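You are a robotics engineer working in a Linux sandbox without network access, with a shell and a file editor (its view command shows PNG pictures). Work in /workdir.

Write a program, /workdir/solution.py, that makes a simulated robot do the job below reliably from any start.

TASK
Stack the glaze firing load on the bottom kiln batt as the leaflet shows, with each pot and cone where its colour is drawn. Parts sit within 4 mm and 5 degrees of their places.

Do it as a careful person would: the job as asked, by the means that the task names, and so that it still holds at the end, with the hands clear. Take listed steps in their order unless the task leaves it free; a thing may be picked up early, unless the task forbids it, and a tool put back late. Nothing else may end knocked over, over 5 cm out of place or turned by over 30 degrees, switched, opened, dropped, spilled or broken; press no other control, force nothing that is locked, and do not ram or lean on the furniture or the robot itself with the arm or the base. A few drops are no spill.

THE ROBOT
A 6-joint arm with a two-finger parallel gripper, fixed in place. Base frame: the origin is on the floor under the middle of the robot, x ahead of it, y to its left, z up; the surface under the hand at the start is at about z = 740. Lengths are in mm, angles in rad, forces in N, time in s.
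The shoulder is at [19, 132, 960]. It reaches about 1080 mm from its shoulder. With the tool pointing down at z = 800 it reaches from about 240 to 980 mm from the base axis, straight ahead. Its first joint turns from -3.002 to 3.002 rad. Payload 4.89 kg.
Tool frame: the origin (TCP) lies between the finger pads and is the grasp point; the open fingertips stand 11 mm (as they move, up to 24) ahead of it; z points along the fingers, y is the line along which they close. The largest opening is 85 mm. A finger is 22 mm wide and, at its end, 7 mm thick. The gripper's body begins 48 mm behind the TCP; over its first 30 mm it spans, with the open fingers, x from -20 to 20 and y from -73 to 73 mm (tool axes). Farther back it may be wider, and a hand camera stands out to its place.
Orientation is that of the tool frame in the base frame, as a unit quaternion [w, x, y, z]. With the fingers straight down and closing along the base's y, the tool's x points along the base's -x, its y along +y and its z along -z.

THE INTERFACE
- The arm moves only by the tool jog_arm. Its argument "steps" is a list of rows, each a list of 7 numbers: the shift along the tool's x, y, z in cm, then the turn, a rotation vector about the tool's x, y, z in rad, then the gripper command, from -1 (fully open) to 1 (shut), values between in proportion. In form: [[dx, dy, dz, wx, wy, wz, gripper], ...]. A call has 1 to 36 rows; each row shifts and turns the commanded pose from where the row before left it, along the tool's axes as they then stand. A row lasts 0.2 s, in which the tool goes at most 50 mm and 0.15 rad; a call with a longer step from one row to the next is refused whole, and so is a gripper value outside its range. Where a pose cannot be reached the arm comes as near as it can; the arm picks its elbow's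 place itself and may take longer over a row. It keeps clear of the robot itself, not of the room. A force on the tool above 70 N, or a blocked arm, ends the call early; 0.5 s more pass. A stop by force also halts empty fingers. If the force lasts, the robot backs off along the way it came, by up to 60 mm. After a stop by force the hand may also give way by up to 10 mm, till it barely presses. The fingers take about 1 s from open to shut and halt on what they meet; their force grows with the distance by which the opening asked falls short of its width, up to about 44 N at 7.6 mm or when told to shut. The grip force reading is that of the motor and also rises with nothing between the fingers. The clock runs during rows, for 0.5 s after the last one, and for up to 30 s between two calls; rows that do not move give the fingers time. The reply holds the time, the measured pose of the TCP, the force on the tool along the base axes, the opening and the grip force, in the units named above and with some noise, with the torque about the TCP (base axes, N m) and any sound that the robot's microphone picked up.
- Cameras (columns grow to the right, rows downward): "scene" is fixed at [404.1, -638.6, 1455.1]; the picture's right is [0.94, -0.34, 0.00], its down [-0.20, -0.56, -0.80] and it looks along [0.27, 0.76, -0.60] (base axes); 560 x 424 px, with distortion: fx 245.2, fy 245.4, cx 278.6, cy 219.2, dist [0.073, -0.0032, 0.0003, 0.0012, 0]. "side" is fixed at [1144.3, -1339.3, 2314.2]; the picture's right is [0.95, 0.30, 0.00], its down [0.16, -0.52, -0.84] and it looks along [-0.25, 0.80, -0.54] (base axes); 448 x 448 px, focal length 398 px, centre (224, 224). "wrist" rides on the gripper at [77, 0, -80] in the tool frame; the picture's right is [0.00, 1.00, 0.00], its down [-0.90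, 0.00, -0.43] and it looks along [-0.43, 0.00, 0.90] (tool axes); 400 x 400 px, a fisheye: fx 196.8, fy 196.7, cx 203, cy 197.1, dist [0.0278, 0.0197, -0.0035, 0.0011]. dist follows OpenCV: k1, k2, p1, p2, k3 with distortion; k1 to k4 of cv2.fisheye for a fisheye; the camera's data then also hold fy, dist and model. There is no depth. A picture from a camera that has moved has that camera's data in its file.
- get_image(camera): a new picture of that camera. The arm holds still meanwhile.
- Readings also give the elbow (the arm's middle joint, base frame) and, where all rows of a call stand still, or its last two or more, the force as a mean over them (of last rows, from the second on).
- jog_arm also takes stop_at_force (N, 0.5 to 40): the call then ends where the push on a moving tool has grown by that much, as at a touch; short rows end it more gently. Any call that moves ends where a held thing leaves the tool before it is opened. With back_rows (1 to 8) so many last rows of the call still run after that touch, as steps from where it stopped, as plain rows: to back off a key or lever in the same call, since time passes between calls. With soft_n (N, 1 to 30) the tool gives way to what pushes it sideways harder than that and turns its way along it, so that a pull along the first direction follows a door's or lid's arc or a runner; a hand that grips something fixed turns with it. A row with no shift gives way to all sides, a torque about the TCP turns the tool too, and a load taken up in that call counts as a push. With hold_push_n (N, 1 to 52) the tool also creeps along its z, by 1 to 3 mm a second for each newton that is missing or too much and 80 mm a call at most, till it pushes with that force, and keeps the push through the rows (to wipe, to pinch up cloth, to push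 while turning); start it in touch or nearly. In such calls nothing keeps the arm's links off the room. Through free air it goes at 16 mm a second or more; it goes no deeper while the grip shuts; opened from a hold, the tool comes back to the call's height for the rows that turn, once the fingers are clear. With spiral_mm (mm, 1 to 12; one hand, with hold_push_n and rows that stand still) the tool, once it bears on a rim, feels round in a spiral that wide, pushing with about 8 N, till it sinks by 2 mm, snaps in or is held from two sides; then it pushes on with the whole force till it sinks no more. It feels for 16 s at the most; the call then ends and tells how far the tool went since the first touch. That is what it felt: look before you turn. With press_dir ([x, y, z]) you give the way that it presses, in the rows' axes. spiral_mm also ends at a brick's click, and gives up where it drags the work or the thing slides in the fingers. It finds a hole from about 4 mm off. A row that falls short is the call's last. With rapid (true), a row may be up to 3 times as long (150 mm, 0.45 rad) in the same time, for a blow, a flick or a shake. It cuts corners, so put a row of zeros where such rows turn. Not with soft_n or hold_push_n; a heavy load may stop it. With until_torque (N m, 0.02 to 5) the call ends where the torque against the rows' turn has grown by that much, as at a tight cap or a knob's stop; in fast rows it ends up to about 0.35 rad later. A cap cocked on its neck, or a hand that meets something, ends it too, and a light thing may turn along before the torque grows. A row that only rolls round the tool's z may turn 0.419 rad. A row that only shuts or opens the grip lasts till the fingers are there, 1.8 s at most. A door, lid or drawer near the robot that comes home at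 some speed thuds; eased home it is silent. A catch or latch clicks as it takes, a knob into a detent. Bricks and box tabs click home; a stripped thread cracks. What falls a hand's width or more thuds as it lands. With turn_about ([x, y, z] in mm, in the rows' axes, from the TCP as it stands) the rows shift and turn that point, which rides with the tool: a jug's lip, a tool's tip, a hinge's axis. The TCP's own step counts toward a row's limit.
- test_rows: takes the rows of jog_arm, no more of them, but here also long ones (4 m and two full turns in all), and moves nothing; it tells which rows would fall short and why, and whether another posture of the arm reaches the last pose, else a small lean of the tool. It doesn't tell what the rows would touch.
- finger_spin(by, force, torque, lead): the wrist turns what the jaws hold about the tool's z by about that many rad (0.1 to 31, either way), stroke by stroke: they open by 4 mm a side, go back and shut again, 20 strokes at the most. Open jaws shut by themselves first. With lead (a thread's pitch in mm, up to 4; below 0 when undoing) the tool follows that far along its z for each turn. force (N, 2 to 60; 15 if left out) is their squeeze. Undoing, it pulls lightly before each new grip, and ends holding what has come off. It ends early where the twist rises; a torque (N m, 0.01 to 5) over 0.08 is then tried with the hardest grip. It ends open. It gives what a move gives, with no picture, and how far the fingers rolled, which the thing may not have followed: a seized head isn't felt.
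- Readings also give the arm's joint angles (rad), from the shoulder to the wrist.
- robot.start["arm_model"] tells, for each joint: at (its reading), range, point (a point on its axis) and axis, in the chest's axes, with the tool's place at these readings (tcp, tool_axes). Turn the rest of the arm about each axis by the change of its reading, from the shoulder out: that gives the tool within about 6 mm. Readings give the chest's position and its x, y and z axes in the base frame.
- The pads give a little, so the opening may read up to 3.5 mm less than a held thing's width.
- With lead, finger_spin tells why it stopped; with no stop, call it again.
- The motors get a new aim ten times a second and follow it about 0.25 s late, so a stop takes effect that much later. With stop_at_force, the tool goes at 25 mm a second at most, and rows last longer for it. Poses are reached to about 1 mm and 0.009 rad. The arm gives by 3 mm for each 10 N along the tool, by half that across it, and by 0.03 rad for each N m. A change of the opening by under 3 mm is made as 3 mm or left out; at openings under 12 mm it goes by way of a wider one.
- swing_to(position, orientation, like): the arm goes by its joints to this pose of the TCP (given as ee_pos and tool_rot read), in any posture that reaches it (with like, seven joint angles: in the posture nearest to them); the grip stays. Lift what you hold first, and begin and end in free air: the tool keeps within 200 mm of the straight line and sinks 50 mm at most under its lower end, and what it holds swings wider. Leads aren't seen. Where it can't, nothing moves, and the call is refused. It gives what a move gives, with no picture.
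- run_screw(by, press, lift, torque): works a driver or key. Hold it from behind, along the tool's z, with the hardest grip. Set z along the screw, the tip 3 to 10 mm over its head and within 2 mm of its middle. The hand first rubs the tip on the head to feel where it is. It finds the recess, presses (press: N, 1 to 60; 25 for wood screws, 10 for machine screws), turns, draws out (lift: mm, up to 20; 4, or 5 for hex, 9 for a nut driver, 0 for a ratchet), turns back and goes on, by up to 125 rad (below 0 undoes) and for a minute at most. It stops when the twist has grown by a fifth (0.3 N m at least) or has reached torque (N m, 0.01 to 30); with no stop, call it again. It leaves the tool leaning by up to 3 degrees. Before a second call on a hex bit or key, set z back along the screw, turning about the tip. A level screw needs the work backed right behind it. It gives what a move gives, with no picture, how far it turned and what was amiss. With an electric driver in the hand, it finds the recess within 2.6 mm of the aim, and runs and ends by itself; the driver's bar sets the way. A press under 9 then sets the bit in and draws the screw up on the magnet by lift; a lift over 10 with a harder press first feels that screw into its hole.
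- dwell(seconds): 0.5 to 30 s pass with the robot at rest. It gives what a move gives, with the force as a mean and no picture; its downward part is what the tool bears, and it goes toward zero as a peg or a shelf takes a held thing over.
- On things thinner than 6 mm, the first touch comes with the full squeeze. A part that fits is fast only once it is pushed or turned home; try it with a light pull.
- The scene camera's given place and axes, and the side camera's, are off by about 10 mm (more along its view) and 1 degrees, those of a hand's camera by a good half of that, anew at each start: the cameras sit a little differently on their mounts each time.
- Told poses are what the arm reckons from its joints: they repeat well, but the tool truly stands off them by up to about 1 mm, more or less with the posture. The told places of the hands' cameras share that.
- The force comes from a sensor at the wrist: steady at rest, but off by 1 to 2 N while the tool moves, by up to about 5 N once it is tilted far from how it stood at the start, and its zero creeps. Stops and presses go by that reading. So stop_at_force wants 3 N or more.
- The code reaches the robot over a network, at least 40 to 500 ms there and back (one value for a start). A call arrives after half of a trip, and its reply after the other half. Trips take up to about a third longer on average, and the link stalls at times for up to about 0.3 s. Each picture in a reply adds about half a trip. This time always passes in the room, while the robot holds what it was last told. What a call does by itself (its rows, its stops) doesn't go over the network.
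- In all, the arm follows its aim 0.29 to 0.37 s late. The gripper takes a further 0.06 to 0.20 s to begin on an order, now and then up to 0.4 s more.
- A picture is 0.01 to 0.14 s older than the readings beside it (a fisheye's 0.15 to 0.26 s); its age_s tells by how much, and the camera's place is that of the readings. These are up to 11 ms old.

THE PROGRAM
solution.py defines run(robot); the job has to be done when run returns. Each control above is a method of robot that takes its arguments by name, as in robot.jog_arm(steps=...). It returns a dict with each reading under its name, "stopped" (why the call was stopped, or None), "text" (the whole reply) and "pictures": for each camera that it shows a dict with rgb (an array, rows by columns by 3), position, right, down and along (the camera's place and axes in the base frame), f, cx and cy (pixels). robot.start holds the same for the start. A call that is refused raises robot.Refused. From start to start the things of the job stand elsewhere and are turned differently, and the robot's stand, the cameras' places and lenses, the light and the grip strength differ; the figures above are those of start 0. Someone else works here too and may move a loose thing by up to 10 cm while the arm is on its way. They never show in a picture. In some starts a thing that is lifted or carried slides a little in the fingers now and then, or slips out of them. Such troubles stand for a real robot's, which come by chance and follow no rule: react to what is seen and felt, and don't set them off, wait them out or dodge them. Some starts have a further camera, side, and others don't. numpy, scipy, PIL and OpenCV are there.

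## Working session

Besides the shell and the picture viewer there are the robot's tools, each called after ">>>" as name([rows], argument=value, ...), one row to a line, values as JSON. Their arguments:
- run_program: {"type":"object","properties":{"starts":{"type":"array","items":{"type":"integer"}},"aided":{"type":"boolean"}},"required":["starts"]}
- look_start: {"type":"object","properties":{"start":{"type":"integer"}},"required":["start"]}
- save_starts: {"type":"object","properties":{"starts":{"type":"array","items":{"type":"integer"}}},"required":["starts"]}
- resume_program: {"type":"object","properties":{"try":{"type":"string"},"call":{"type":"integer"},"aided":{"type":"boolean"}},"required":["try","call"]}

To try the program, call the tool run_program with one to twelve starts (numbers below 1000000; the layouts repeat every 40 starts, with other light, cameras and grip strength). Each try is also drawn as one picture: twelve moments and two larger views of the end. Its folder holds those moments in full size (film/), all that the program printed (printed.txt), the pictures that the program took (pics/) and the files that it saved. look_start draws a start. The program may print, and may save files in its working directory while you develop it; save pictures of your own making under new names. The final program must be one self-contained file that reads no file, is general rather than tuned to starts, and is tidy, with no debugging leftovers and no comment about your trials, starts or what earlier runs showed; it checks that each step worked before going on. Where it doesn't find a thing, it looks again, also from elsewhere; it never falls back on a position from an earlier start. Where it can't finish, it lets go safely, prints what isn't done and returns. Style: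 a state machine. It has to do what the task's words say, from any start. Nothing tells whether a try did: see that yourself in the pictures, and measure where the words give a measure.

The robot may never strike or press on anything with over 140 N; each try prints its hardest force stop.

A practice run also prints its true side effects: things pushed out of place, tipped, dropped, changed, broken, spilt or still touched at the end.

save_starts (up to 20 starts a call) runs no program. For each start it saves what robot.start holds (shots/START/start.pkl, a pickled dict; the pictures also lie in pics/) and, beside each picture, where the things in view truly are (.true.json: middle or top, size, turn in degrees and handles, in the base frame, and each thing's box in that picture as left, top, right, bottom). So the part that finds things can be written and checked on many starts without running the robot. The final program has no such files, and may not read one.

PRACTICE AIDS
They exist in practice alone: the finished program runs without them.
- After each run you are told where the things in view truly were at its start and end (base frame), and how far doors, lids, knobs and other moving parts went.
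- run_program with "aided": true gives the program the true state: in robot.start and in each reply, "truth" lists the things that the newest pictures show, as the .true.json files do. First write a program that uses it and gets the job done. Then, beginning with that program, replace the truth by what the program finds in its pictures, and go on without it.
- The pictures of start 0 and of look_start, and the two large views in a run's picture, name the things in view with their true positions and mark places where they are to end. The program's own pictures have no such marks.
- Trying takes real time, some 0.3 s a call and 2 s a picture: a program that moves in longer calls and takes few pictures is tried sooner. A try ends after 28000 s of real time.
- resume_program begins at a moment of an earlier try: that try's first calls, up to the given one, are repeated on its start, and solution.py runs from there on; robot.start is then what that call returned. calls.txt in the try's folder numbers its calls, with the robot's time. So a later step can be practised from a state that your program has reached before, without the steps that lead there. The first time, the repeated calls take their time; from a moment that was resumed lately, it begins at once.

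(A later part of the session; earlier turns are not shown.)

```bash
cd /workdir; cat src/j_bench.py
```

```text
from i_arm import *
# ---------------------------------------------------------------- what is known of the bench

KIT = ([(BATTS, "white", 1), (SHELVES, "white", 1)] + [(POTS, colour, 1) for colour in POT_COLOURS]
       + [(HOLDERS, "terracotta", 1), (SETTERS, "white", 3), (PROPS, "white", 3)]
       + [(CONES, colour, 1) for colour in ("red", "white", "grey")])
SHELF_STEP, DONE, GIVEN_UP = 5, 9, -1
STANDING = np.array([8, 8, 0.02, 1e-4, 1e-4, 0.2])
STEADY = np.array([1.0, 1.0, 0.02, 1e-4, 1e-4, 0.006])
UNTURNED = np.array([8, 8, 0.02, 1e-4, 1e-4, 0.008])
NEARLY = np.array([8, 8, 0.5, 0.02, 0.02, 0.2])
HOLDER_SHIFT, CLOSE_SHIFT, MOST_SHIFT, TURN_PER_SHIFT = 1.0, 2.0, 3.3, np.radians(1.3)


class Place:
    """Where a part of the load belongs, on the base that bears it; it sinks so far into or over that."""

    def __init__(self, step, kind, colour, base, spot, height, sinks=0.0):
        self.step, self.kind, self.colour, self.base = step, kind, colour, base
        self.offset, self.sinks = flat_pose(*spot, height), sinks
        self.part, self.seat, self.tries = None, None, 0

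    def __str__(self):
        spot = self.offset.p[:2].tolist()
        return f"step {self.step}: {self.colour} {self.kind.name} at {spot} on the {self.base.name}"

    @property
    def tolerance(self):
        """How far off its part may be seen; the more often it was set, the more is put down to the seeing."""
        return min((HOLDER_SHIFT if self.kind is HOLDERS else CLOSE_SHIFT) + 0.4 * self.tries, MOST_SHIFT)

    def takes(self, part):
        return part.kind is self.kind and part.colour == self.colour

    def rests_on(self, other):
        return self.base is other.kind or (self.kind is POTS and other.kind is SETTERS and self.base is BATTS
                                           and np.allclose(self.offset.p[:2], other.offset.p[:2]))


def places_for(pots, cones):
    """The leaflet's steps, given the colours that it shows."""
    return ([Place(2, SETTERS, "white", BATTS, spot, BATT_THICK) for spot in SETTER_SPOTS]
            + [Place(3, POTS, colour, BATTS, spot, BATT_THICK + SETTER_FLOOR, 6)
               for colour, spot in zip(pots, SETTER_SPOTS)]
            + [Place(4, PROPS, "white", BATTS, spot, BATT_THICK, 9) for spot in STUD_SPOTS]
            + [Place(SHELF_STEP, SHELVES, "white", BATTS, (0, 0), BATT_THICK + PROP_HEIGHT, 7.5)]
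            + [Place(6, POTS, colour, SHELVES, spot, SHELF_THICK) for colour, spot in zip(pots[3:], SHELF_POT_SPOTS)]
            + [Place(7, HOLDERS, "terracotta", SHELVES, HOLDER_SPOT, SHELF_THICK)]
            + [Place(8, CONES, colour, HOLDERS, spot, HOLDER_FLOOR, 12) for colour, spot in zip(cones, CONE_SPOTS)])


def stood_at(kind, pose, goal):
    """The pose at the goal that a part of this kind gets to with the least turning."""
    upright = Pose(rot(unit(np.cross(pose.R[:, 2], goal.R[:, 2])) * angle_between(pose.R[:, 2], goal.R[:, 2])) @ pose.R)
    turn = (goal.inv() @ upright).yaw
    return goal @ flat_pose(0, 0, 0, turn if kind.period == ROUND else turn - wrap(turn, kind.period))


def sits_at(part, goal, tolerance):
    """Whether a part and its hollows are at their goal. Holes, studs and spigots place it better than it is seen."""
    proper, spots = stood_at(part.kind, part.pose, goal), [(0, 0, 0), *HOLLOWS.get(part.shape, (None, []))[1]]
    shift = np.linalg.norm(part.pose.to_world(spots) - proper.to_world(spots), axis=1).max()
    shift /= 2.25 if part.kind in (CONES, PROPS, SHELVES) else 1
    return max(shift, apart(part.pose, proper)[1] / TURN_PER_SHIFT) < tolerance


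def stands_near(part, goal):
    """Whether a part can be slid to its goal. Props would lean and jam, by themselves or under the shelf."""
    shift, turn = apart(part.pose, stood_at(part.kind, part.pose, goal))
    slides = part.give is STANDING and part.kind not in (PROPS, SHELVES)
    return slides and abs(part.pose.p[2] - goal.p[2]) < 2 and shift < 15 and turn < 0.3


def standing_give(part):
    return STANDING if part.give is STANDING else NEARLY


class Bench:
    """The things found so far, and the places of the load."""

    def __init__(self, plates, leaflet):
        self.parts, self.leaflet, self.boards, self.fixtures, self.places = list(plates), leaflet, [], [], []
        self.area, self.empty_spots = flat_pose(*leaflet.pose.p[:2], 0, leaflet.pose.yaw), []
        self.fence, self.hints, self.hinted_spots = Body(FENCE, self.area.shifted(TABLE_Z * UP)), [], []

    # ---- what is where

    def only(self, kind):
        for part in self.parts:
            if part.kind is kind:
                return part
        raise Trouble(f"the {kind.name} is lost from sight")

    def plates(self):
        return [part for part in self.parts if part.kind in (BATTS, SHELVES)]

    def things(self, but=None):
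        """What may stand in the way of a look."""
        return [body for body in [self.leaflet, *self.parts] if body is not but]

    def obstacles(self, but=None):
        return [*self.things(but), *self.boards, *self.fixtures, self.fence]

    def within(self, point):
        """Whether a point lies on this job's stretch of the bench."""
        x, y, _ = self.area.to_local(point)
        return abs(x) < 620 and -560 < y < 280 and LEAST_REACH < reach_of(point) < MOST_REACH

    def place_of(self, part):
        return next((place for place in self.places if place.part is part), None)

    def loose(self):
        return [part for part in self.parts if part.kind is not BATTS and not part.held and not self.place_of(part)]

    def shelved(self):
        return any(place.part for place in self.places if place.kind is SHELVES)

    def open_places(self):
        """The empty places of the first step that isn't done."""
        empty = [place for place in self.places if not place.part]
        return [place for place in empty if place.step == empty[0].step]

    def lacking(self):
        counts = [(kind, colour, count - sum(part.kind is kind and part.colour == colour for part in self.parts))
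                  for kind, colour, count in KIT]
        return [entry for entry in counts if entry[2] > 0]

    def goal(self, place):
        """Where a place lies. The shelf goes by where the props stand; its load makes up most of the shelf's error."""
        base = self.only(place.base)
        props = [other.seat.p - other.offset.p for other in self.places if other.kind is PROPS and other.part]
        if place.kind is SHELVES and props:
            return base.pose @ place.offset.shifted(np.mean(props, axis=0) * LEVEL_PART)
        below = self.place_of(base) if place.base is SHELVES else None
        if below:
            error = (below.offset @ place.offset).p - (below.seat @ place.offset).p
            return base.pose @ place.offset.shifted(0.8 * error * LEVEL_PART)
        return base.pose @ place.offset

    def floors(self, point, margin):
        """The heights that a loose part within a margin of a point may stand at."""
        plates = [plate for plate in self.plates() if plate.beside(point) < margin]
        covered = any(slab.beside(point) < -margin for slab in plates + self.boards)
        boarded = len(self.boards) < 2 or any(board.beside(point) < margin for board in self.boards)
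        return [TABLE_Z] * (not covered) + [BOARD_Z] * boarded + [plate.top for plate in plates]

    def blockers(self, part, goal):
        """The loose parts that lie on a part or take up the room at its goal."""
        others = [(other, other.pose.to_world(other.shape.skin)) for other in self.loose()
                  if other is not part and not (rides_on(other, part) and stands_near(part, goal))]
        column = [Body(part.shape, goal.shifted(rise * UP)) for rise in (30, 0, -25, -50)]
        return [other for other, skin in others
                if (other.bottom > part.bottom + 2 and part.gap(skin).min() < 1.5)
                or any(body.gap(skin).min() < 2 for body in column)]

    # ---- keeping the record

    def fill(self, place, part):
        goal = self.goal(place)
        part.pose = part.pose @ flat_pose(0, 0, 0, goal.yaw - stood_at(part.kind, part.pose, goal).yaw)
        place.part, place.seat = part, self.only(place.base).pose.inv() @ part.pose

    def vacate(self, place):
        """The place's part, and all that it bears, count as loose again."""
        place.part = None
        for other in self.places:
            if other.part and other.rests_on(place):
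                self.vacate(other)

    def shift(self, part, pose):
        """Note a part's new pose; what it bears goes along."""
        for other in self.loose():
            if rides_on(other, part):
                other.pose = pose @ part.pose.inv() @ other.pose
        part.pose = pose
        for place in self.places:
            if place.part and place.base is part.kind:
                self.shift(place.part, pose @ place.seat)

    def forget(self, part):
        """The part's whereabouts are no longer known."""
        for place in self.places:
            if place.part is part or (place.part and place.base is part.kind):
                self.vacate(place)
        self.parts.remove(part)

    def add_rack(self):
        """The rack shows by the row of cones that it holds."""
        feet = np.array([part.pose.p for part in self.loose() if part.kind is CONES and part.pose.tilt < 0.2])
        if len(feet) == 3:
            _, spreads, directions = np.linalg.svd(feet[:, :2] - feet[:, :2].mean(0))
            if spreads[1] < 5:
                yaw = np.arctan2(*directions[0, ::-1])
                self.fixtures.append(Body(RACK, flat_pose(*feet.mean(0)[:2], BOARD_Z, yaw)))

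    # ---- bringing the record up to date with new views

    def track(self, base, views):
        """Fit a part that bears others anew. Returns whether it is still about where it was."""
        seen = settle(base.copy(give=STANDING if base.kind is HOLDERS else STEADY), views, self.things(base))
        note("track", base.kind.name, base.pose.inv() @ seen.pose, seen.support, seen.seen)  #dev
        if seen.seen > (40 if base.kind is HOLDERS else 120) and seen.support > 0.33:
            self.shift(base, seen.pose)
        return seen.seen <= 40 or seen.support > 0.33

    def review(self, views):
        """Fit the top plate and its load anew; what is off its place counts as loose. Returns whether all showed."""
        plain, shelved = True, self.shelved()
        plate = self.only(SHELVES if shelved else BATTS)
        if not self.track(plate, views):
            self.forget(plate)
            return False
        for place in self.places:
            if place.part and not (shelved and place.step <= SHELF_STEP):
                part, goal = place.part, self.goal(place)
                seen = settle(part.copy(give=STANDING), views, self.things(part))
                note("review", place, goal.inv() @ seen.pose, seen.support, seen.seen)  #dev
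                tolerance = max(place.tolerance, CLOSE_SHIFT) + 0.3
                if seen.seen > 60 and seen.support > 0.28 and sits_at(seen, goal, tolerance):
                    self.shift(part, seen.pose)
                    self.fill(place, part)
                elif seen.seen > 60:
                    self.shift(part, seen.pose if seen.support > SURE else part.pose)
                    self.vacate(place)
                    plain &= seen.support > SURE
        return plain

    def recheck(self, views, point, radius):
        """Fit the loose parts round a point anew. Those that don't show plainly are forgotten and returned."""
        doubtful = []
        for part in self.loose():
            near, others = nearest_views(views, part.centre, 4, self.things()), self.things(part)
            if near and np.linalg.norm((part.centre - point)[:2]) < radius:
                seen, unmoved = polish(part.copy(give=LOOSE), near, others), refine(part, near, others)
                note("recheck", part.colour, part.kind.name, seen.pose, seen.score, seen.seen, unmoved.score)  #dev
                if part.give is STANDING and unmoved.score > max(0.7 * seen.score, 1.3 * self.needed(part)):
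                    self.shift(part, unmoved.pose)
                elif seen.seen > 50:
                    self.forget(part)
                    seen.views, seen.lead = near, 1.7 if part.give is STANDING else 1.0
                    sure = self.best_of([seen], 1) if seen.score > SURE else []
                    self.parts += sure
                    doubtful += [] if sure else [seen]
        return doubtful

    def grounded(self, part):
        """A found part, slid along the line of sight onto its floor should that fit. None if it rests on nothing."""
        part.pose = right_way_round(part, part.views, self.things())
        resting = part.bottom < BOARD_Z + 6 or min(Room(self.obstacles()).gaps(part)) < 6
        options = [part.copy()] if resting and part.bottom > TABLE_Z - 6 else []
        sight = sum(unit(view.place.p - part.centre) for view in part.views)
        for rest, floor in product(part.kind.rests, self.floors(part.centre, 15) + self.seats(part)):
            pose = rest.like(part.pose, floor)
            rise = pose.to_world(part.shape.middle)[2] - part.centre[2]
            if abs(pose.tilt - part.pose.tilt) < 0.25 and abs(rise) < 9:
                start = part.copy(pose.shifted(rise / sight[2] * sight * LEVEL_PART), STANDING)
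                options.append(refine(start, part.views, self.things()))
        doubt = 0.7 if part.kind is CONES else 0.85
        return max(options, key=lambda one: one.score * (1 if one.give is STANDING else doubt), default=None)

    def seats(self, part):
        """The heights of the seats for this sort of part that lie close to it."""
        bases = {other.kind for other in self.parts}
        goals = [self.goal(place).p for place in self.places if place.kind is part.kind and place.base in bases]
        on_battens = [SHELF_REST_Z] * (part.kind is SHELVES)
        return [goal[2] for goal in goals if np.linalg.norm((goal - part.pose.p)[:2]) < 5] + on_battens

    def needed(self, part):
        """The score by which a part counts as found; it is higher near a spot where one was sought in vain."""
        return FOUND * 1.5 ** sum(np.linalg.norm(part.centre - spot) < 100 for spot in self.empty_spots)

    def has_room(self, part, others):
        return self.within(part.centre) and not any(overlap(part, other) for other in self.things() + others)

    def best_of(self, candidates, count):
        """The surest candidates that rest on something and have their space to themselves."""
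        chosen = []
        for part in sorted(candidates, key=lambda one: -one.rank):
            needed = self.needed(part)
            if len(chosen) < count and part.score > needed and part.seen > 50 and self.has_room(part, chosen):
                part = self.grounded(part)
                if part and part.score > 0.85 * needed:
                    chosen.append(part)
                    note("found", part.colour, part.kind.name, part.pose, part.score, part.seen, part.give is STANDING)  #dev
        return chosen

    def search(self, volume, kind, colour, count, doubtful):
        """Up to count parts of a kind and colour: by their colour and, for small white ones, by their outline."""
        known, floors = self.things(), self.floors(volume.frame.p, volume.xs[-1]) + [SHELF_REST_Z] * (kind is SHELVES)
        guesses = volume.guesses(kind, colour, known, floors, count + 2)
        candidates = fit_guesses(guesses, kind, colour, volume.views, known)
        candidates += [part for part in doubtful if part.kind is kind and part.colour == colour]
        found = self.best_of(candidates, count)
        unsure = sum(part.score > 0.9 * SURE for part in found) < count
        if unsure and colour == "white" and kind not in (BATTS, SHELVES):
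            tiles = [Pose(tile.R, [*tile.p[:2], floor])
                     for tile in volume.tiles(colour, [body for body in known if body not in self.plates()])
                     for floor in self.floors(tile.p, TILE / 2)]
            guesses = outline_guesses(volume.views, tiles, kind, known, count + 4)
            candidates += fit_guesses(guesses, kind, colour, volume.views, known)
            note("outline", kind.name, len(tiles), *[(round(s, 2), p[0]) for s, p in guesses[:4]])  #dev
            found = self.best_of(candidates, count)
        note("candidates", colour, kind.name, *[(p.pose, p.support, p.match) for p in candidates if p.score > 0.18])  #dev
        self.hints += candidates * (len(found) < count)
        return found

    def scan(self, views, frame, size):
        """Check the loose parts on a stretch of the bench, and search it for those that are lacking."""
        doubtful, self.hints = self.recheck(views, frame.p, max(size) / 2), []
        heights = np.arange(TABLE_Z + 5.5, max(self.floors(frame.p, max(size) / 2)) + 63, 9)
        volume = Volume(views, frame, size, 4, heights)
        for kind, colour, count in self.lacking():
            cones, found = [part for part in self.loose() if part.kind is CONES], []
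            if kind is CONES and cones and max(size) > 600:
                around = Volume(views, flat_pose(*cones[0].centre[:2], 0), (280, 280), 4, heights)
                found = self.search(around, kind, colour, count, doubtful)
            self.parts += found or self.search(volume, kind, colour, count, doubtful)

    def next_hint(self):
        """A new spot where the last scan saw something like a lacking part, but not plainly enough. Else None."""
        for part in sorted(self.hints, key=lambda one: -one.rank):
            wanted = any(part.kind is kind and part.colour == colour for kind, colour, _ in self.lacking())
            new = all(np.linalg.norm(part.centre - spot) > 60 for spot in self.hinted_spots)
            if wanted and new and self.has_room(part, []):
                self.hinted_spots.append(part.centre)
                return part.centre
        return None

    # ---- room to put a part aside

    def free_spots(self, part):
        """Level spots on the boards or beside them with room for a part and the hand, the best first."""
        room, spots = Room(self.things(part) + self.fixtures), []
        for x, y in product(range(-480, 481, 20), range(-380, -59, 20)):
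            point = self.area.to_world((x, y, 0))
            edge = min((board.beside(point) for board in self.boards), default=np.inf)
            point[2] = BOARD_Z if edge < 0 else TABLE_Z
            clearance, reach = room.tree.query(point + 15 * UP)[0], reach_of(point)
            ours = edge < (100 if x < 330 else 0) and not any(plate.beside(point) < 0 for plate in self.plates())
            if ours and part.shape.radius < min(abs(edge), clearance - 12) and 550 < reach < 880:
                spots.append((abs(reach - 720) / 5 - min(clearance, 110.0) + 30 * (edge > 0), point))
        chosen = []
        for _, point in sorted(spots, key=cost_of):
            if all(np.linalg.norm(point - other) > 70 for other in chosen):
                chosen.append(point)
        return chosen[:3]

    def resting_poses(self, part):
        """Ways to put a part aside: upright, or lying with its top towards the robot; the shelf on its battens."""
        if part.kind is SHELVES:
            return [self.fixtures[0].pose @ flat_pose(0, 0, 0, turn) for turn in BOTH_WAYS]
        upright, lying = [], []
        for point in self.free_spots(part):
            out = azimuth_of(point)
            upright += [flat_pose(*point, out + turn) for turn in np.arange(0, part.kind.period + 0.01, 0.53)]
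            if part.kind in (POTS, PROPS, CONES, HOLDERS) and part.pose.tilt > 0.7:
                rest = part.kind.rests[1]
                for turn in (0.0, 0.9, -0.9):
                    lying.append(rest.pose(out + np.pi + turn - np.arctan2(rest.R[1, 2], rest.R[0, 2])).shifted(point))
        return upright + lying
```

```bash
cd /workdir; cat src/k_job.py
```

```text
from j_bench import *
# ---------------------------------------------------------------- the job

OVERVIEW_HEIGHT, OVERVIEW_REACH = 1130.0, 640.0
OVERVIEW_TURNS = np.radians([(-15, 90), (20, 90), (55, 90), (40, -90), (5, -90), (-25, -90)])
SURVEY_AIMS = [(-440, -150), (-420, -290), (-280, -290), (-290, -150), (-140, -290),
               (140, -290), (280, -290), (290, -150), (420, -290), (440, -150)]
HOVER, SIGHTING, SQUEEZE, TOUCH, PUSH = 70.0, 32.0, 7.0, 4.0, 10.0
PROBES = [(0, 0), (0, 0), (1.3, 0), (-1.3, 0), (0, 1.1), (0, -1.1), (2.6, 0), (-2.6, 0),
          (1.3, 1.5), (1.3, -1.5), (-1.3, 1.5), (-1.3, -1.5), (3.9, 0), (-3.9, 0), (0, 2.3), (0, -2.3)]
MOST_TROUBLES, MOST_SURVEYS, MOST_INSPECTIONS, MOST_DRAGS = 30, 7, 4, 6


class State(Enum):
    OVERVIEW, CALIBRATE, READ, SURVEY, CHOOSE, LOCATE, DRAG, PICK, NUDGE, CARRY, PLACE, RELEASE, CHECK = range(13)
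    INSPECT, SEEK, RECOVER, PUT_BACK, FINISH, END = range(13, 19)


class Move:
    """A part's way to its place or, without one, to a spot where it is put aside."""

    def __init__(self, part, place, grip, tool, goal):
        self.part, self.place, self.grip, self.tool, self.goal = part, place, grip, tool, goal
        self.hold, self.former_holds, self.slides = grip.hold, [], 0
        self.short = bool(place) and stands_near(part, goal)

    @property
    def sinks(self):
        return self.place.sinks if self.place else 0.0


class Job:
    """The state machine. Each state is a method that returns the next state."""

    def __init__(self, robot):
        self.arm, self.bench, self.move = Arm(robot), None, None
        self.views, self.shunned = [], []
        self.troubles, self.surveys, self.stuck, self.drags = 0, 0, 0, 0
        self.step, self.inspections = None, []
        self.amiss, self.just_searched = None, False

    def run(self):
        state = State.OVERVIEW
        while state is not State.END:
            note("==", state.name)  #dev
            try:
                state = getattr(self, state.name.lower())()
            except (Trouble, np.linalg.LinAlgError) as trouble:
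                print(f"{state.name.lower()}: {trouble}")
                self.troubles += 1
                if state is State.FINISH:
                    state = State.END
                else:
                    state = State.RECOVER if self.troubles < MOST_TROUBLES + 4 else State.FINISH

    # ---- helpers

    @property
    def held(self):
        return self.move.part if self.move and self.move.part.held else None

    @property
    def grip_holds(self):
        return self.arm.width > self.arm.opening + 2.0

    def check_grip(self):
        if not self.grip_holds:
            raise Trouble(f"the {self.move.part.kind.name} has left the fingers")

    def travel(self, goal, opening=None):
        """Go to a pose by a clear way, with the fingers going to an opening. Returns whether there was a way."""
        arm, held = self.arm, self.held
        route = find_route(arm.tool, goal, Room(self.bench.obstacles(held)), max(arm.width, opening or 0),
                           held and (held.shape, self.move.hold))
        if route:
            arm.opening = opening or arm.opening
            arm.follow(route)
        return bool(route)

    def look_at(self, point, distance, seen_from=(), facing=None):
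        """A view of a point, or None if there is no place to look from."""
        poses = islice(vantages(self.arm, point, distance, self.bench.obstacles(), seen_from, facing), 0, 12, 4)
        return self.arm.look() if any(self.travel(pose, 85) for pose in poses) else None

    def look_round(self, point, distance, count):
        views = []
        for _ in range(count):
            views += filter(None, [self.look_at(point, distance, [view.place.p for view in views])])
        if not views:
            raise Trouble("there is no place to look from")
        return views

    def sight_base(self, view):
        """Bring the goal up to date with where its base stands."""
        move, bench = self.move, self.bench
        if move.place:
            if not bench.track(bench.only(move.place.base), [view]):
                self.amiss = move.goal.p
                raise Trouble(f"the {move.place.base.name} isn't where it was")
            move.goal = bench.goal(move.place)

    def sight_load(self):
        """Look where the held part sits in the fingers. Returns whether it has kept its place there."""
        move, view = self.move, self.arm.look()
        self.check_grip()
        part, expected = move.part, view.tool @ move.hold
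        seen = find_in_hand(part, view, [*move.former_holds, move.hold], self.bench.things(part))
        note("in hand", seen.give is FIRM, view.tool.to_local(seen.centre) - move.hold.to_world(part.shape.middle), (view.tool.R.T @ rotvec(seen.pose.R @ expected.R.T))[1] * 57.3, seen.support, seen.seen, self.arm.width)  #dev
        if seen.give is SLID:
            move.former_holds.append(move.hold)
        part.pose, move.hold = seen.pose, view.tool.inv() @ seen.pose
        self.sight_base(view)
        snap(view, [part] + ([self.bench.only(move.place.base)] if move.place else []), self.bench.things())  #dev
        shift, swing = apart(expected, seen.pose)
        return shift < 5 and swing < 0.08

    def setting(self):
        """The tool pose that sets the held part at its goal."""
        move = self.move
        return stood_at(move.part.kind, self.arm.tool @ move.hold, move.goal) @ move.hold.inv()

    def offset(self):
        """From the goal to where the held part is."""
        return (self.arm.tool @ self.move.hold).p - self.move.goal.p

    # ---- getting to know the bench

    def overview(self):
        arm = self.arm
        arm.line(arm.tool.shifted(max(0.0, OVERVIEW_HEIGHT - arm.tool.p[2]) * UP), 1.0, 0)
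        for azimuth, turn in OVERVIEW_TURNS + 0.15 * self.troubles:
            spot = (ARM_FOOT + OVERVIEW_REACH * heading(azimuth))[:2]
            arm.follow(swing(arm.tool, Pose(tool_rotation(azimuth + turn), [*spot, OVERVIEW_HEIGHT])))
            self.views.append(arm.look())
        plates = find_plates(self.views, arm.camera)
        if plates is None:
            raise Trouble("the batt and the shelf weren't found")
        arm.camera.calibrated = True
        for view in self.views:
            view.forget()
        leaflet = find_leaflet(self.views, plates)
        if leaflet is None:
            raise Trouble("the leaflet wasn't found")
        self.bench = Bench(plates, leaflet)
        note("plates", plates[0].pose, plates[1].pose, leaflet.pose, plates[0].support, plates[1].support, leaflet.support)  #dev
        return State.CALIBRATE

    def calibrate(self):
        plates, camera = self.bench.plates(), self.arm.camera
        self.views += self.look_round(plates[0].centre, 200, 4)
        fit(plates, self.views, (4, 3, 2), others=[self.bench.leaflet], camera=camera)
        for plate in plates:
            reseat(plate, nearest_views(self.views, plate.centre, 5))
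        fit(plates, self.views, (3, 2, 1.5, 1.5), others=[self.bench.leaflet], camera=camera)
        fit([self.bench.leaflet], self.views)
        learn_cast(camera, plates, self.views)
        note("plates", plates[0].pose, plates[1].pose, self.bench.leaflet.pose, plates[0].support, plates[1].support, self.arm.camera.error * [1, 1, 1, 57, 57, 57], camera.cast)  #dev
        return State.READ

    def read_spots(self, spots, half_width, seen_from):
        """The colours at spots of the leaflet, in a close view of their own."""
        leaflet = self.bench.leaflet
        for _ in range(2):
            view = self.look_at(leaflet.pose.to_world((*np.mean(spots, 0), 0)), 200, seen_from, leaflet.pose.R[:, 2])
            if view:
                seen_from.append(view.place.p)
                page = Body(LEAFLET, leaflet.pose, NEARLY)
                fit([page], [view])
                snap(view, [page], [])  #dev
                colours = drawn_colours(view, page, spots, half_width)
                if colours is not None and page.support > 0.3:
                    return colours
        raise Trouble("the leaflet can't be seen well")

    def read(self):
        lower_eyes, upper_eyes = [], []
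        for _ in range(3):
            lower = self.read_spots(DRAWN_LOWER_POTS, 3.0, lower_eyes)
            upper = self.read_spots(DRAWN_UPPER_POTS + DRAWN_CONES, 0.7, upper_eyes)
            pots, cones = name_pots(np.vstack([lower, upper[:2]]), self.arm.camera.cast), name_cones(upper[2:])
            note("read", pots, cones, upper[2:])  #dev
            if pots and cones:
                self.bench.places = places_for(pots, cones)
                return State.SURVEY
        raise Trouble("the leaflet's colours aren't plain")

    def survey(self):
        """Look over the whole bench; each time from a little elsewhere."""
        bench, views, first = self.bench, [], not self.bench.fixtures
        aside = (0, 130, -40, 60)[self.surveys % 4]
        self.surveys += 1
        for x, y in SURVEY_AIMS:
            point = bench.area.to_world((x + np.sign(x) * max(aside, 0), y + aside, BOARD_Z))
            views += filter(None, [self.look_at(point, 270, [view.place.p for view in views[-2:]])])
        frame, size = bench.area @ flat_pose(0, -180, 0), (1200, 720)
        if first:
            views, self.views = views + self.views, []
            fit(bench.plates(), views, others=[bench.leaflet], camera=self.arm.camera)
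            note("camera", self.arm.camera.error * [1, 1, 1, 57, 57, 57], *[p.pose for p in bench.plates()])  #dev
            bench.boards = find_boards(views, frame, size, bench.things())
            learn_cast(self.arm.camera, bench.plates() + bench.boards, views)
            bench.fixtures = [Body(BATTENS, bench.only(SHELVES).pose)]
            note("boards", *[(b.pose, b.support) for b in bench.boards], self.arm.camera.cast)  #dev
        else:
            frame, size = bench.area @ flat_pose(0, -50, 0), (1400, 1000)
        bench.scan(views, frame, size)
        if first:
            bench.add_rack()
        self.amiss = bench.next_hint()
        return State.CHOOSE if self.amiss is None else State.SEEK

    def seek(self):
        """Look closely round the spot where something is amiss; over the whole bench if that doesn't clear it up."""
        bench = self.bench
        point = np.array([*self.amiss[:2], max(bench.floors(self.amiss, 0)) + 15])
        self.troubles, self.amiss = self.troubles + 1, None
        views = self.look_round(point, 250, 3)
        if any(plate.kind is BATTS and plate.beside(point) < 70 for plate in bench.plates()):
            bench.review(views)
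        bench.scan(views, flat_pose(*point[:2], 0), (380, 380))
        self.just_searched = True
        return State.SURVEY if bench.lacking() and self.surveys < 4 else State.CHOOSE

    # ---- moving one part

    def choose(self):
        bench, self.move = self.bench, None
        places, batt_known = bench.open_places(), any(plate.kind is BATTS for plate in bench.plates())
        pairs = [(place, part) for place in places for part in bench.loose() if batt_known and place.takes(part)]
        for place, part in pairs:
            if part.give is STANDING and sits_at(part, bench.goal(place), min(place.tolerance, CLOSE_SHIFT)):
                bench.fill(place, part)
                return State.CHOOSE
        missing = (places and not pairs) or not batt_known
        if self.troubles > MOST_TROUBLES or self.stuck > 3 or (missing and self.surveys >= MOST_SURVEYS):
            self.step = GIVEN_UP
            return State.INSPECT if batt_known and GIVEN_UP not in self.inspections else State.FINISH
        if missing:
            return State.SURVEY
        before, self.step = self.step, places[0].step if places else DONE
        due = self.step in (SHELF_STEP, DONE) and self.step != before
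        if due and self.inspections.count(self.step) < MOST_INSPECTIONS:
            return State.INSPECT
        if not places:
            return State.FINISH
        pairs.sort(key=lambda pair: self.urgency(*pair))
        blockers = [bench.blockers(part, bench.goal(place)) for place, part in pairs]
        self.move = (self.unshelving() or self.early_move(places)
                     or self.direct_move([pair for pair, others in zip(pairs, blockers) if not others])
                     or (self.move_aside(blockers[0][0]) if blockers[0] else self.move_aside(*pairs[0][::-1])))
        self.stuck = 0 if self.move else self.stuck + 1
        if not self.move:
            place, part = pairs[0]
            self.amiss = part.centre
            if self.stuck == 1 and part.give is not STANDING:
                bench.empty_spots.append(part.centre)
            raise Trouble(f"there is no grip for {place}")
        return State.LOCATE

    def urgency(self, place, part):
        """Parts that lie on the batt come first, then upright ones, and of those the nearest."""
        on_batt = self.bench.only(BATTS).beside(part.centre) < 0
        return not on_batt, part.pose.tilt > 0.7, np.linalg.norm(part.pose.p - self.bench.goal(place).p)

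    def unshelving(self):
        """A move that takes a badly seated shelf off the load, which is then inspected anew. Else None."""
        bench = self.bench
        for part in bench.loose():
            if part.kind is SHELVES and bench.only(BATTS).beside(part.centre) < 30:
                self.step = None
                return self.move_aside(part)
        return None

    def early_move(self, places):
        """Pots on the shelf may bar the arm's way to a far holder: a move that fetches it nearer first, or None."""
        bench = self.bench
        pots = [Body(POT, bench.goal(place)) for place in places if place.kind is POTS and place.base is SHELVES]
        place = next(place for place in bench.places if place.kind is HOLDERS)
        holder = next((part for part in bench.loose() if place.takes(part)), None)
        if holder is None or len(pots) < len(SHELF_POT_SPOTS):
            return None
        cost = plan_move(holder, [(0.0, bench.goal(place))], grips_for(HOLDERS), bench.obstacles(holder) + pots)[0]
        note("look ahead", cost)  #dev
        return self.move_aside(holder, place) if cost > 4 else None

    def direct_move(self, pairs):
        """An easy move of one of the parts to its place, else the least hard one, else None."""
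        bench, best = self.bench, (np.inf, None)
        for place, part in pairs:
            cost, *plan = plan_move(part, [(0.0, bench.goal(place))], grips_for(part.kind), bench.obstacles(part),
                                    self.shunned)
            note("plan", place, part.pose, cost, plan[0] and (*plan[0].sort[0][1:], *plan[0].sort[1:], joints_for(plan[1])))  #dev
            best = min(best, (cost, (part, place, *plan)), key=cost_of)
            if cost < 5:
                break
        return best[1] and Move(*best[1])

    def move_aside(self, part, place=None):
        """A move that gets a part out of the way, or to a spot from which it can go to its place. Else None."""
        others, grips = self.bench.obstacles(part), grips_for(part.kind)
        goals = [(plan_move(part.copy(pose), [(0.0, self.bench.goal(place))], grips, others)[0] if place else 0.0, pose)
                 for pose in self.bench.resting_poses(part)]
        goals = [(min(cost, 20.0), pose) for cost, pose in goals]
        cost, *plan = plan_move(part, goals, grips + rough_grips_for(part.kind), others, self.shunned)
        note("plan aside", part.kind.name, cost, plan[0] and (*plan[0].sort[0][1:], *plan[0].sort[1:], plan[0].rough, plan[0].opening, joints_for(plan[1]), plan[2]))  #dev
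        if cost == np.inf or (part.kind is HOLDERS and plan[0].skew > 0.3 and self.drags < MOST_DRAGS):
            drag = plan_drag(part, others)
            cost, *plan = drag if drag[0] < np.inf else (cost, *plan)
            note("plan drag", drag[0], drag[1] and (drag[1].spot, drag[2], joints_for(drag[2]), drag[3]))  #dev
        return Move(part, None, *plan) if cost < np.inf else None

    def locate(self):
        """From above the part, see that it and its neighbours are still there, and aim exactly."""
        move, bench = self.move, self.bench
        part, hover = move.part, move.tool.shifted(HOVER * UP)
        self.shunned.append(move.grip)
        wide = Room(bench.obstacles()).tightness(hover, 85) < 2
        if not ((wide and self.travel(hover, 85)) or self.travel(hover, move.grip.opening)):
            raise Trouble(f"there is no clear way to the {part.kind.name}")
        self.shunned.pop()
        self.amiss, view = part.centre, self.arm.look()
        seen = settle(part.copy(give=standing_give(part)), [view], bench.things(part))
        there = seen.support > 0.2 and seen.match > 0.2
        found = there and seen.support > 0.35 and np.linalg.norm(seen.centre - part.centre) < 5
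        shares = [colour_inside(other, [view], bench.things(other)) for other in bench.loose()
                  if np.linalg.norm(other.centre - part.centre) < 170]
        moved = any(len(share) > 25 and np.mean(share) < 0.15 for share in shares)
        note("locate", seen.centre - part.centre, seen.support, seen.match, seen.seen, [np.mean(s) for s in shares if len(s) > 25])  #dev
        snap(view, [seen], bench.things(part))  #dev
        if not there:
            bench.empty_spots += [part.centre] * self.just_searched
        if (moved or not found) and not (self.just_searched and there):
            return State.SEEK
        if right_way_round(seen, [view], bench.things(part)) is not seen.pose:
            part.pose, self.amiss = right_way_round(seen, [view], bench.things(part)), None
            raise Trouble("the prop lies the other way round")
        if found:
            pose = stood_at(part.kind, part.pose, seen.pose)
            move.tool, part.pose = pose @ part.pose.inv() @ move.tool, pose
        if move.short:
            self.sight_base(view)
        self.just_searched = False
        return State.DRAG if isinstance(move.grip, Hook) else State.PICK

    def drag(self):
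        """With the shut fingertips, draw or push a part that no grip fits to where one does."""
        move, arm = self.move, self.arm
        self.drags += 1
        arm.set_opening(move.grip.opening)
        arm.line(move.tool.shifted((HOVER - 10) * UP), still=1)
        touched = arm.feel([move.tool.shifted((HOVER - 20) * UP), move.tool.shifted(-2 * UP)], TOUCH, 10)
        note("hooked", move.tool.inv() @ arm.tool, arm.tool.p - move.tool.p, arm.force)  #dev
        if arm.leant or arm.tool.p[2] > move.tool.p[2] + 6:
            raise Trouble(f"the fingertips didn't get down to the {move.part.kind.name} freely")
        draw = (move.goal.to_world(move.grip.spot) - move.part.pose.to_world(move.grip.spot)) * LEVEL_PART
        arm.feel([arm.tool.shifted(draw + move.grip.play * unit(draw) - touched * move.grip.press * UP)], PUSH)
        note("dragged", bool(arm.stopped), arm.tool.p - move.tool.p, arm.force)  #dev
        move.part.pose, self.amiss = move.goal, move.goal.p
        arm.line(arm.tool.shifted(HOVER * UP), still=0)
        return State.SEEK

    def pick(self):
        move, arm = self.move, self.arm
        part, grip, arm.opening = move.part, move.grip, move.grip.opening
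        self.shunned.append(grip)
        arm.line(move.tool.shifted((HOVER - 10) * UP), still=1)
        to_floor = 3.0 * (part.kind is CONES and grip.rough)
        arm.feel([move.tool.shifted((HOVER - 20) * UP), move.tool.shifted(-to_floor * UP)], 6.0)
        if arm.leant or arm.tool.p[2] > move.tool.p[2] + 3:
            raise Trouble(f"the hand didn't get down to the {part.kind.name} freely")
        arm.set_opening(grip.width - SQUEEZE)
        note("gripped", move.tool.inv() @ arm.tool, arm.force, arm.width, arm.grip_force)  #dev
        if part.kind is CONES and not grip.rough:
            self.square_up()
        if not (self.grip_holds or grip.rough):
            self.bench.empty_spots.append(part.centre)
        if not self.grip_holds or arm.width > (grip.opening - 4 if grip.rough else grip.width + 2.5):
            raise Trouble(f"the fingers shut to {arm.width:.0f} mm on the {part.kind.name}")
        move.hold = grip.hold.shifted(arm.tool.to_local(move.tool.p) * [1, 0, 1])
        if move.short:
            self.shunned.pop()
            return State.NUDGE
        if arm.feel([arm.tool.shifted(20 * UP)], 20.0) and self.grip_holds:
            arm.feel([move.tool], TOUCH)
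            raise Trouble(f"the {part.kind.name} is caught")
        part.held, self.amiss = True, None
        self.shunned.pop()
        self.check_grip()
        arm.line(arm.tool.shifted((HOVER - 20) * UP), still=0)
        return State.CARRY

    def square_up(self):
        """A cone that is caught by two edges reads too wide; turn the fingers till a pad lies flat on it."""
        move, arm, way = self.move, self.arm, 1
        for _ in range(4):
            width, pose = arm.width, move.part.pose
            twist = np.pi / 6 - np.arccos(min(width / CONE_SIDE, 1))
            if twist < 0.045 or width > CONE_SIDE + 1:
                return
            move.part.pose = pose @ flat_pose(0, 0, 0, way * twist)
            move.tool = move.part.pose @ pose.inv() @ move.tool
            arm.set_opening(move.grip.width + 7)
            arm.feel([move.tool], 6.0)
            arm.set_opening(move.grip.width - SQUEEZE)
            note("squared", way * twist * 57.3, arm.width)  #dev
            way = way if arm.width < width else -way

    def nudge(self):
        """Slide a part that stands close to its place into it, with what it bears."""
        for _ in range(3):
            tool = self.setting().shifted(0.5 * UP)
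            if np.linalg.norm(self.offset()[:2]) < 0.45 and apart(self.arm.tool, tool)[1] < 0.012:
                break
            self.arm.feel([tool], TOUCH, 20)
        note("nudged", self.offset())  #dev
        return State.RELEASE

    def carry(self):
        move = self.move
        room, goal = Room(self.bench.obstacles(move.part), 2.0), move.goal.shifted(4.0 * move.grip.rough * UP)
        _, tool = best_setting(move.part.kind, goal, move.grip, room, move.hold, self.arm.joints[5])
        if tool is None:
            raise Trouble(f"the {move.part.kind.name} can't be set down in this grip")
        self.check_grip()
        if not self.travel(tool.shifted((move.sinks + (60 if move.grip.skew else SIGHTING)) * UP)):
            raise Trouble(f"there is no clear way for the {move.part.kind.name}")
        self.check_grip()
        return State.PLACE

    def place(self):
        move, arm = self.move, self.arm
        if not (move.grip.skew or self.sight_load()) and move.slides < 3:
            move.slides += 1
            return State.CARRY
        if move.sinks > 7:
            self.insert()
            return State.RELEASE
        tool = self.setting()
        arm.feel([tool.shifted(rise * UP) for rise in (move.sinks + 18, move.sinks + 6, -6)], TOUCH, 10)
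        note("touch", bool(arm.stopped), self.offset(), arm.force)  #dev
        self.check_grip()
        if self.offset()[2] > 2.5 and move.slides < 2:
            move.slides += 1
            arm.line(arm.tool.shifted(12 * UP))
            return State.PLACE
        if self.offset()[2] > 10 and not move.grip.skew:
            raise Trouble(f"the {move.part.kind.name} met something on its way down")
        return State.RELEASE

    def release(self):
        move, arm = self.move, self.arm
        pose = arm.tool @ move.hold
        arm.set_opening(move.grip.let_go)
        self.bench.shift(move.part, pose.shifted((move.goal.p[2] - pose.p[2]) * UP))
        move.part.held, self.amiss = False, move.part.centre
        arm.line(arm.tool.shifted(HOVER * UP))
        return State.CHECK

    def insert(self):
        """Lower the part into or over its seat. Where it meets the rim, look again and probe, mostly along the pads."""
        move, arm = self.move, self.arm
        for index, (ahead, aside) in enumerate(PROBES):
            if index in (0, 1, 2, 8):
                arm.line(self.setting().shifted((move.sinks + (SIGHTING if index in (1, 8) else 6)) * UP))
                self.sight_load()
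                if apart(arm.tool, self.setting())[1] > 0.012:
                    arm.line(self.setting().shifted((move.sinks + 6) * UP), still=1)
            across = arm.tool.R[:, 1] * LEVEL_PART
            for _ in range(2):
                height = self.push_in(ahead * np.cross(across, UP) + aside * across)
                if height < 0.42 * move.sinks:
                    return
                arm.jog([arm.tool.shifted(max(2.0, move.sinks + 3 - height) * UP)])
                if height > move.sinks - 1.2:
                    break
            if height > move.sinks + 3.5 and index > 1:
                break
        raise Trouble(f"the {move.part.kind.name} doesn't go home")

    def push_in(self, probe):
        """Bring the held part down, so far beside its goal. Returns how high over the goal it stops."""
        move, arm = self.move, self.arm
        for _ in range(3):
            shift = probe + (move.sinks + 3) * UP - self.offset()
            if np.linalg.norm(shift[:2]) < 0.45:
                break
            arm.jog([arm.tool.shifted(max(shift[2], 0) * UP), arm.tool.shifted(shift)], 1)
        arm.feel([arm.tool.shifted(-(self.offset()[2] + 5) * UP)], TOUCH if move.part.kind is CONES else PUSH, 30)
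        note("probe", 0, bool(arm.stopped), self.offset(), arm.force)  #dev
        self.check_grip()
        return self.offset()[2]

    def check(self):
        """See that the part that was let go stands where it should. A cone's turn is left to the inspection."""
        move, bench = self.move, self.bench
        part, view = move.part, self.arm.look()
        self.sight_base(view)
        give = UNTURNED if part.kind is CONES and move.place else STANDING
        seen = settle(part.copy(stood_at(part.kind, part.pose, move.goal), give), [view], bench.things(part))
        note("check", move.goal.inv() @ seen.pose, seen.support, seen.seen)  #dev
        snap(view, [seen], bench.things(part))  #dev
        if seen.support < 0.35:
            return State.SEEK
        part.pose, part.give, self.amiss = seen.pose, STANDING if seen.pose.tilt < 0.1 else LOOSE, None
        if move.place:
            move.place.tries += 1
            if sits_at(part, move.goal, move.place.tolerance):
                bench.fill(move.place, part)
                return State.CHOOSE
        self.troubles += 1 if move.place else 0.5
        return State.CHOOSE

    def inspect(self):
        """Look the load over: before the shelf hides its lower level, and at the end, done or not."""
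        bench = self.bench
        self.inspections.append(self.step)
        self.amiss = bench.only(BATTS).centre + (95 if bench.shelved() else 20) * UP
        views = self.look_round(self.amiss, 220, 3)
        if any(place.part for place in bench.places if place.kind is CONES):
            views += self.look_round(bench.only(HOLDERS).centre + 25 * UP, 150, 3)
        if not bench.review(views):
            return State.SEEK
        self.amiss = None
        return State.CHOOSE

    # ---- when things go wrong, and the end

    def recover(self):
        """Get the hand free and clear, then look at what is amiss."""
        arm, move, held = self.arm, self.move, self.held
        if not (self.bench and self.bench.places):
            return State.FINISH if self.troubles > 3 else State.READ if self.bench else State.OVERVIEW
        if held and self.grip_holds:
            arm.line(arm.tool.shifted(20 * UP), still=0)
            if move.place:
                self.shunned.append(move.grip)
                held.pose, self.step = arm.tool @ move.hold, None
                room = Room(self.bench.obstacles(held))
                for goal in self.bench.resting_poses(held):
                    if best_setting(held.kind, goal, move.grip, room, move.hold)[1] is not None:
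                        move.place, move.goal = None, goal
                        return State.CARRY
            return State.PUT_BACK
        if held:
            self.amiss = arm.tool.p
            self.bench.forget(held)
        self.move = None
        if move:
            arm.set_opening(max(arm.opening, move.grip.opening))
            arm.line(arm.tool.shifted(np.clip(move.tool.p[2] + HOVER - arm.tool.p[2], 25, HOVER) * UP), still=0)
        return State.CHOOSE if self.amiss is None else State.SEEK

    def put_back(self):
        """Set the held part down where it came from."""
        arm, move = self.arm, self.move
        if not self.travel(move.tool.shifted(40 * UP)):
            raise Trouble(f"there is no clear way back for the {move.part.kind.name}")
        arm.feel([move.tool.shifted(-3 * UP)], TOUCH, 15)
        move.part.pose = arm.tool @ move.hold
        arm.set_opening(move.grip.opening)
        move.part.held, self.amiss = False, move.part.centre
        arm.line(arm.tool.shifted(HOVER * UP), still=0)
        return State.SEEK

    def finish(self):
        """Say what isn't done, let go of what may still be held, and take the hand clear."""
        arm, places = self.arm, self.bench.places if self.bench else []
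        for place in places:
            if not place.part:
                print("Not done:", place)
        if not places:
            print("Not done: nothing was stacked.")
        if self.held:
            arm.feel([Pose(arm.tool.R, [*arm.tool.p[:2], TABLE_Z])], TOUCH)
            arm.set_opening(self.move.grip.opening)
        arm.line(raised(arm.tool, OVERVIEW_HEIGHT - 80) or arm.tool, 1.0)
        if places and all(place.part for place in places):
            print("The load is stacked.")
        return State.END


def run(robot):
    Job(robot).run()
```

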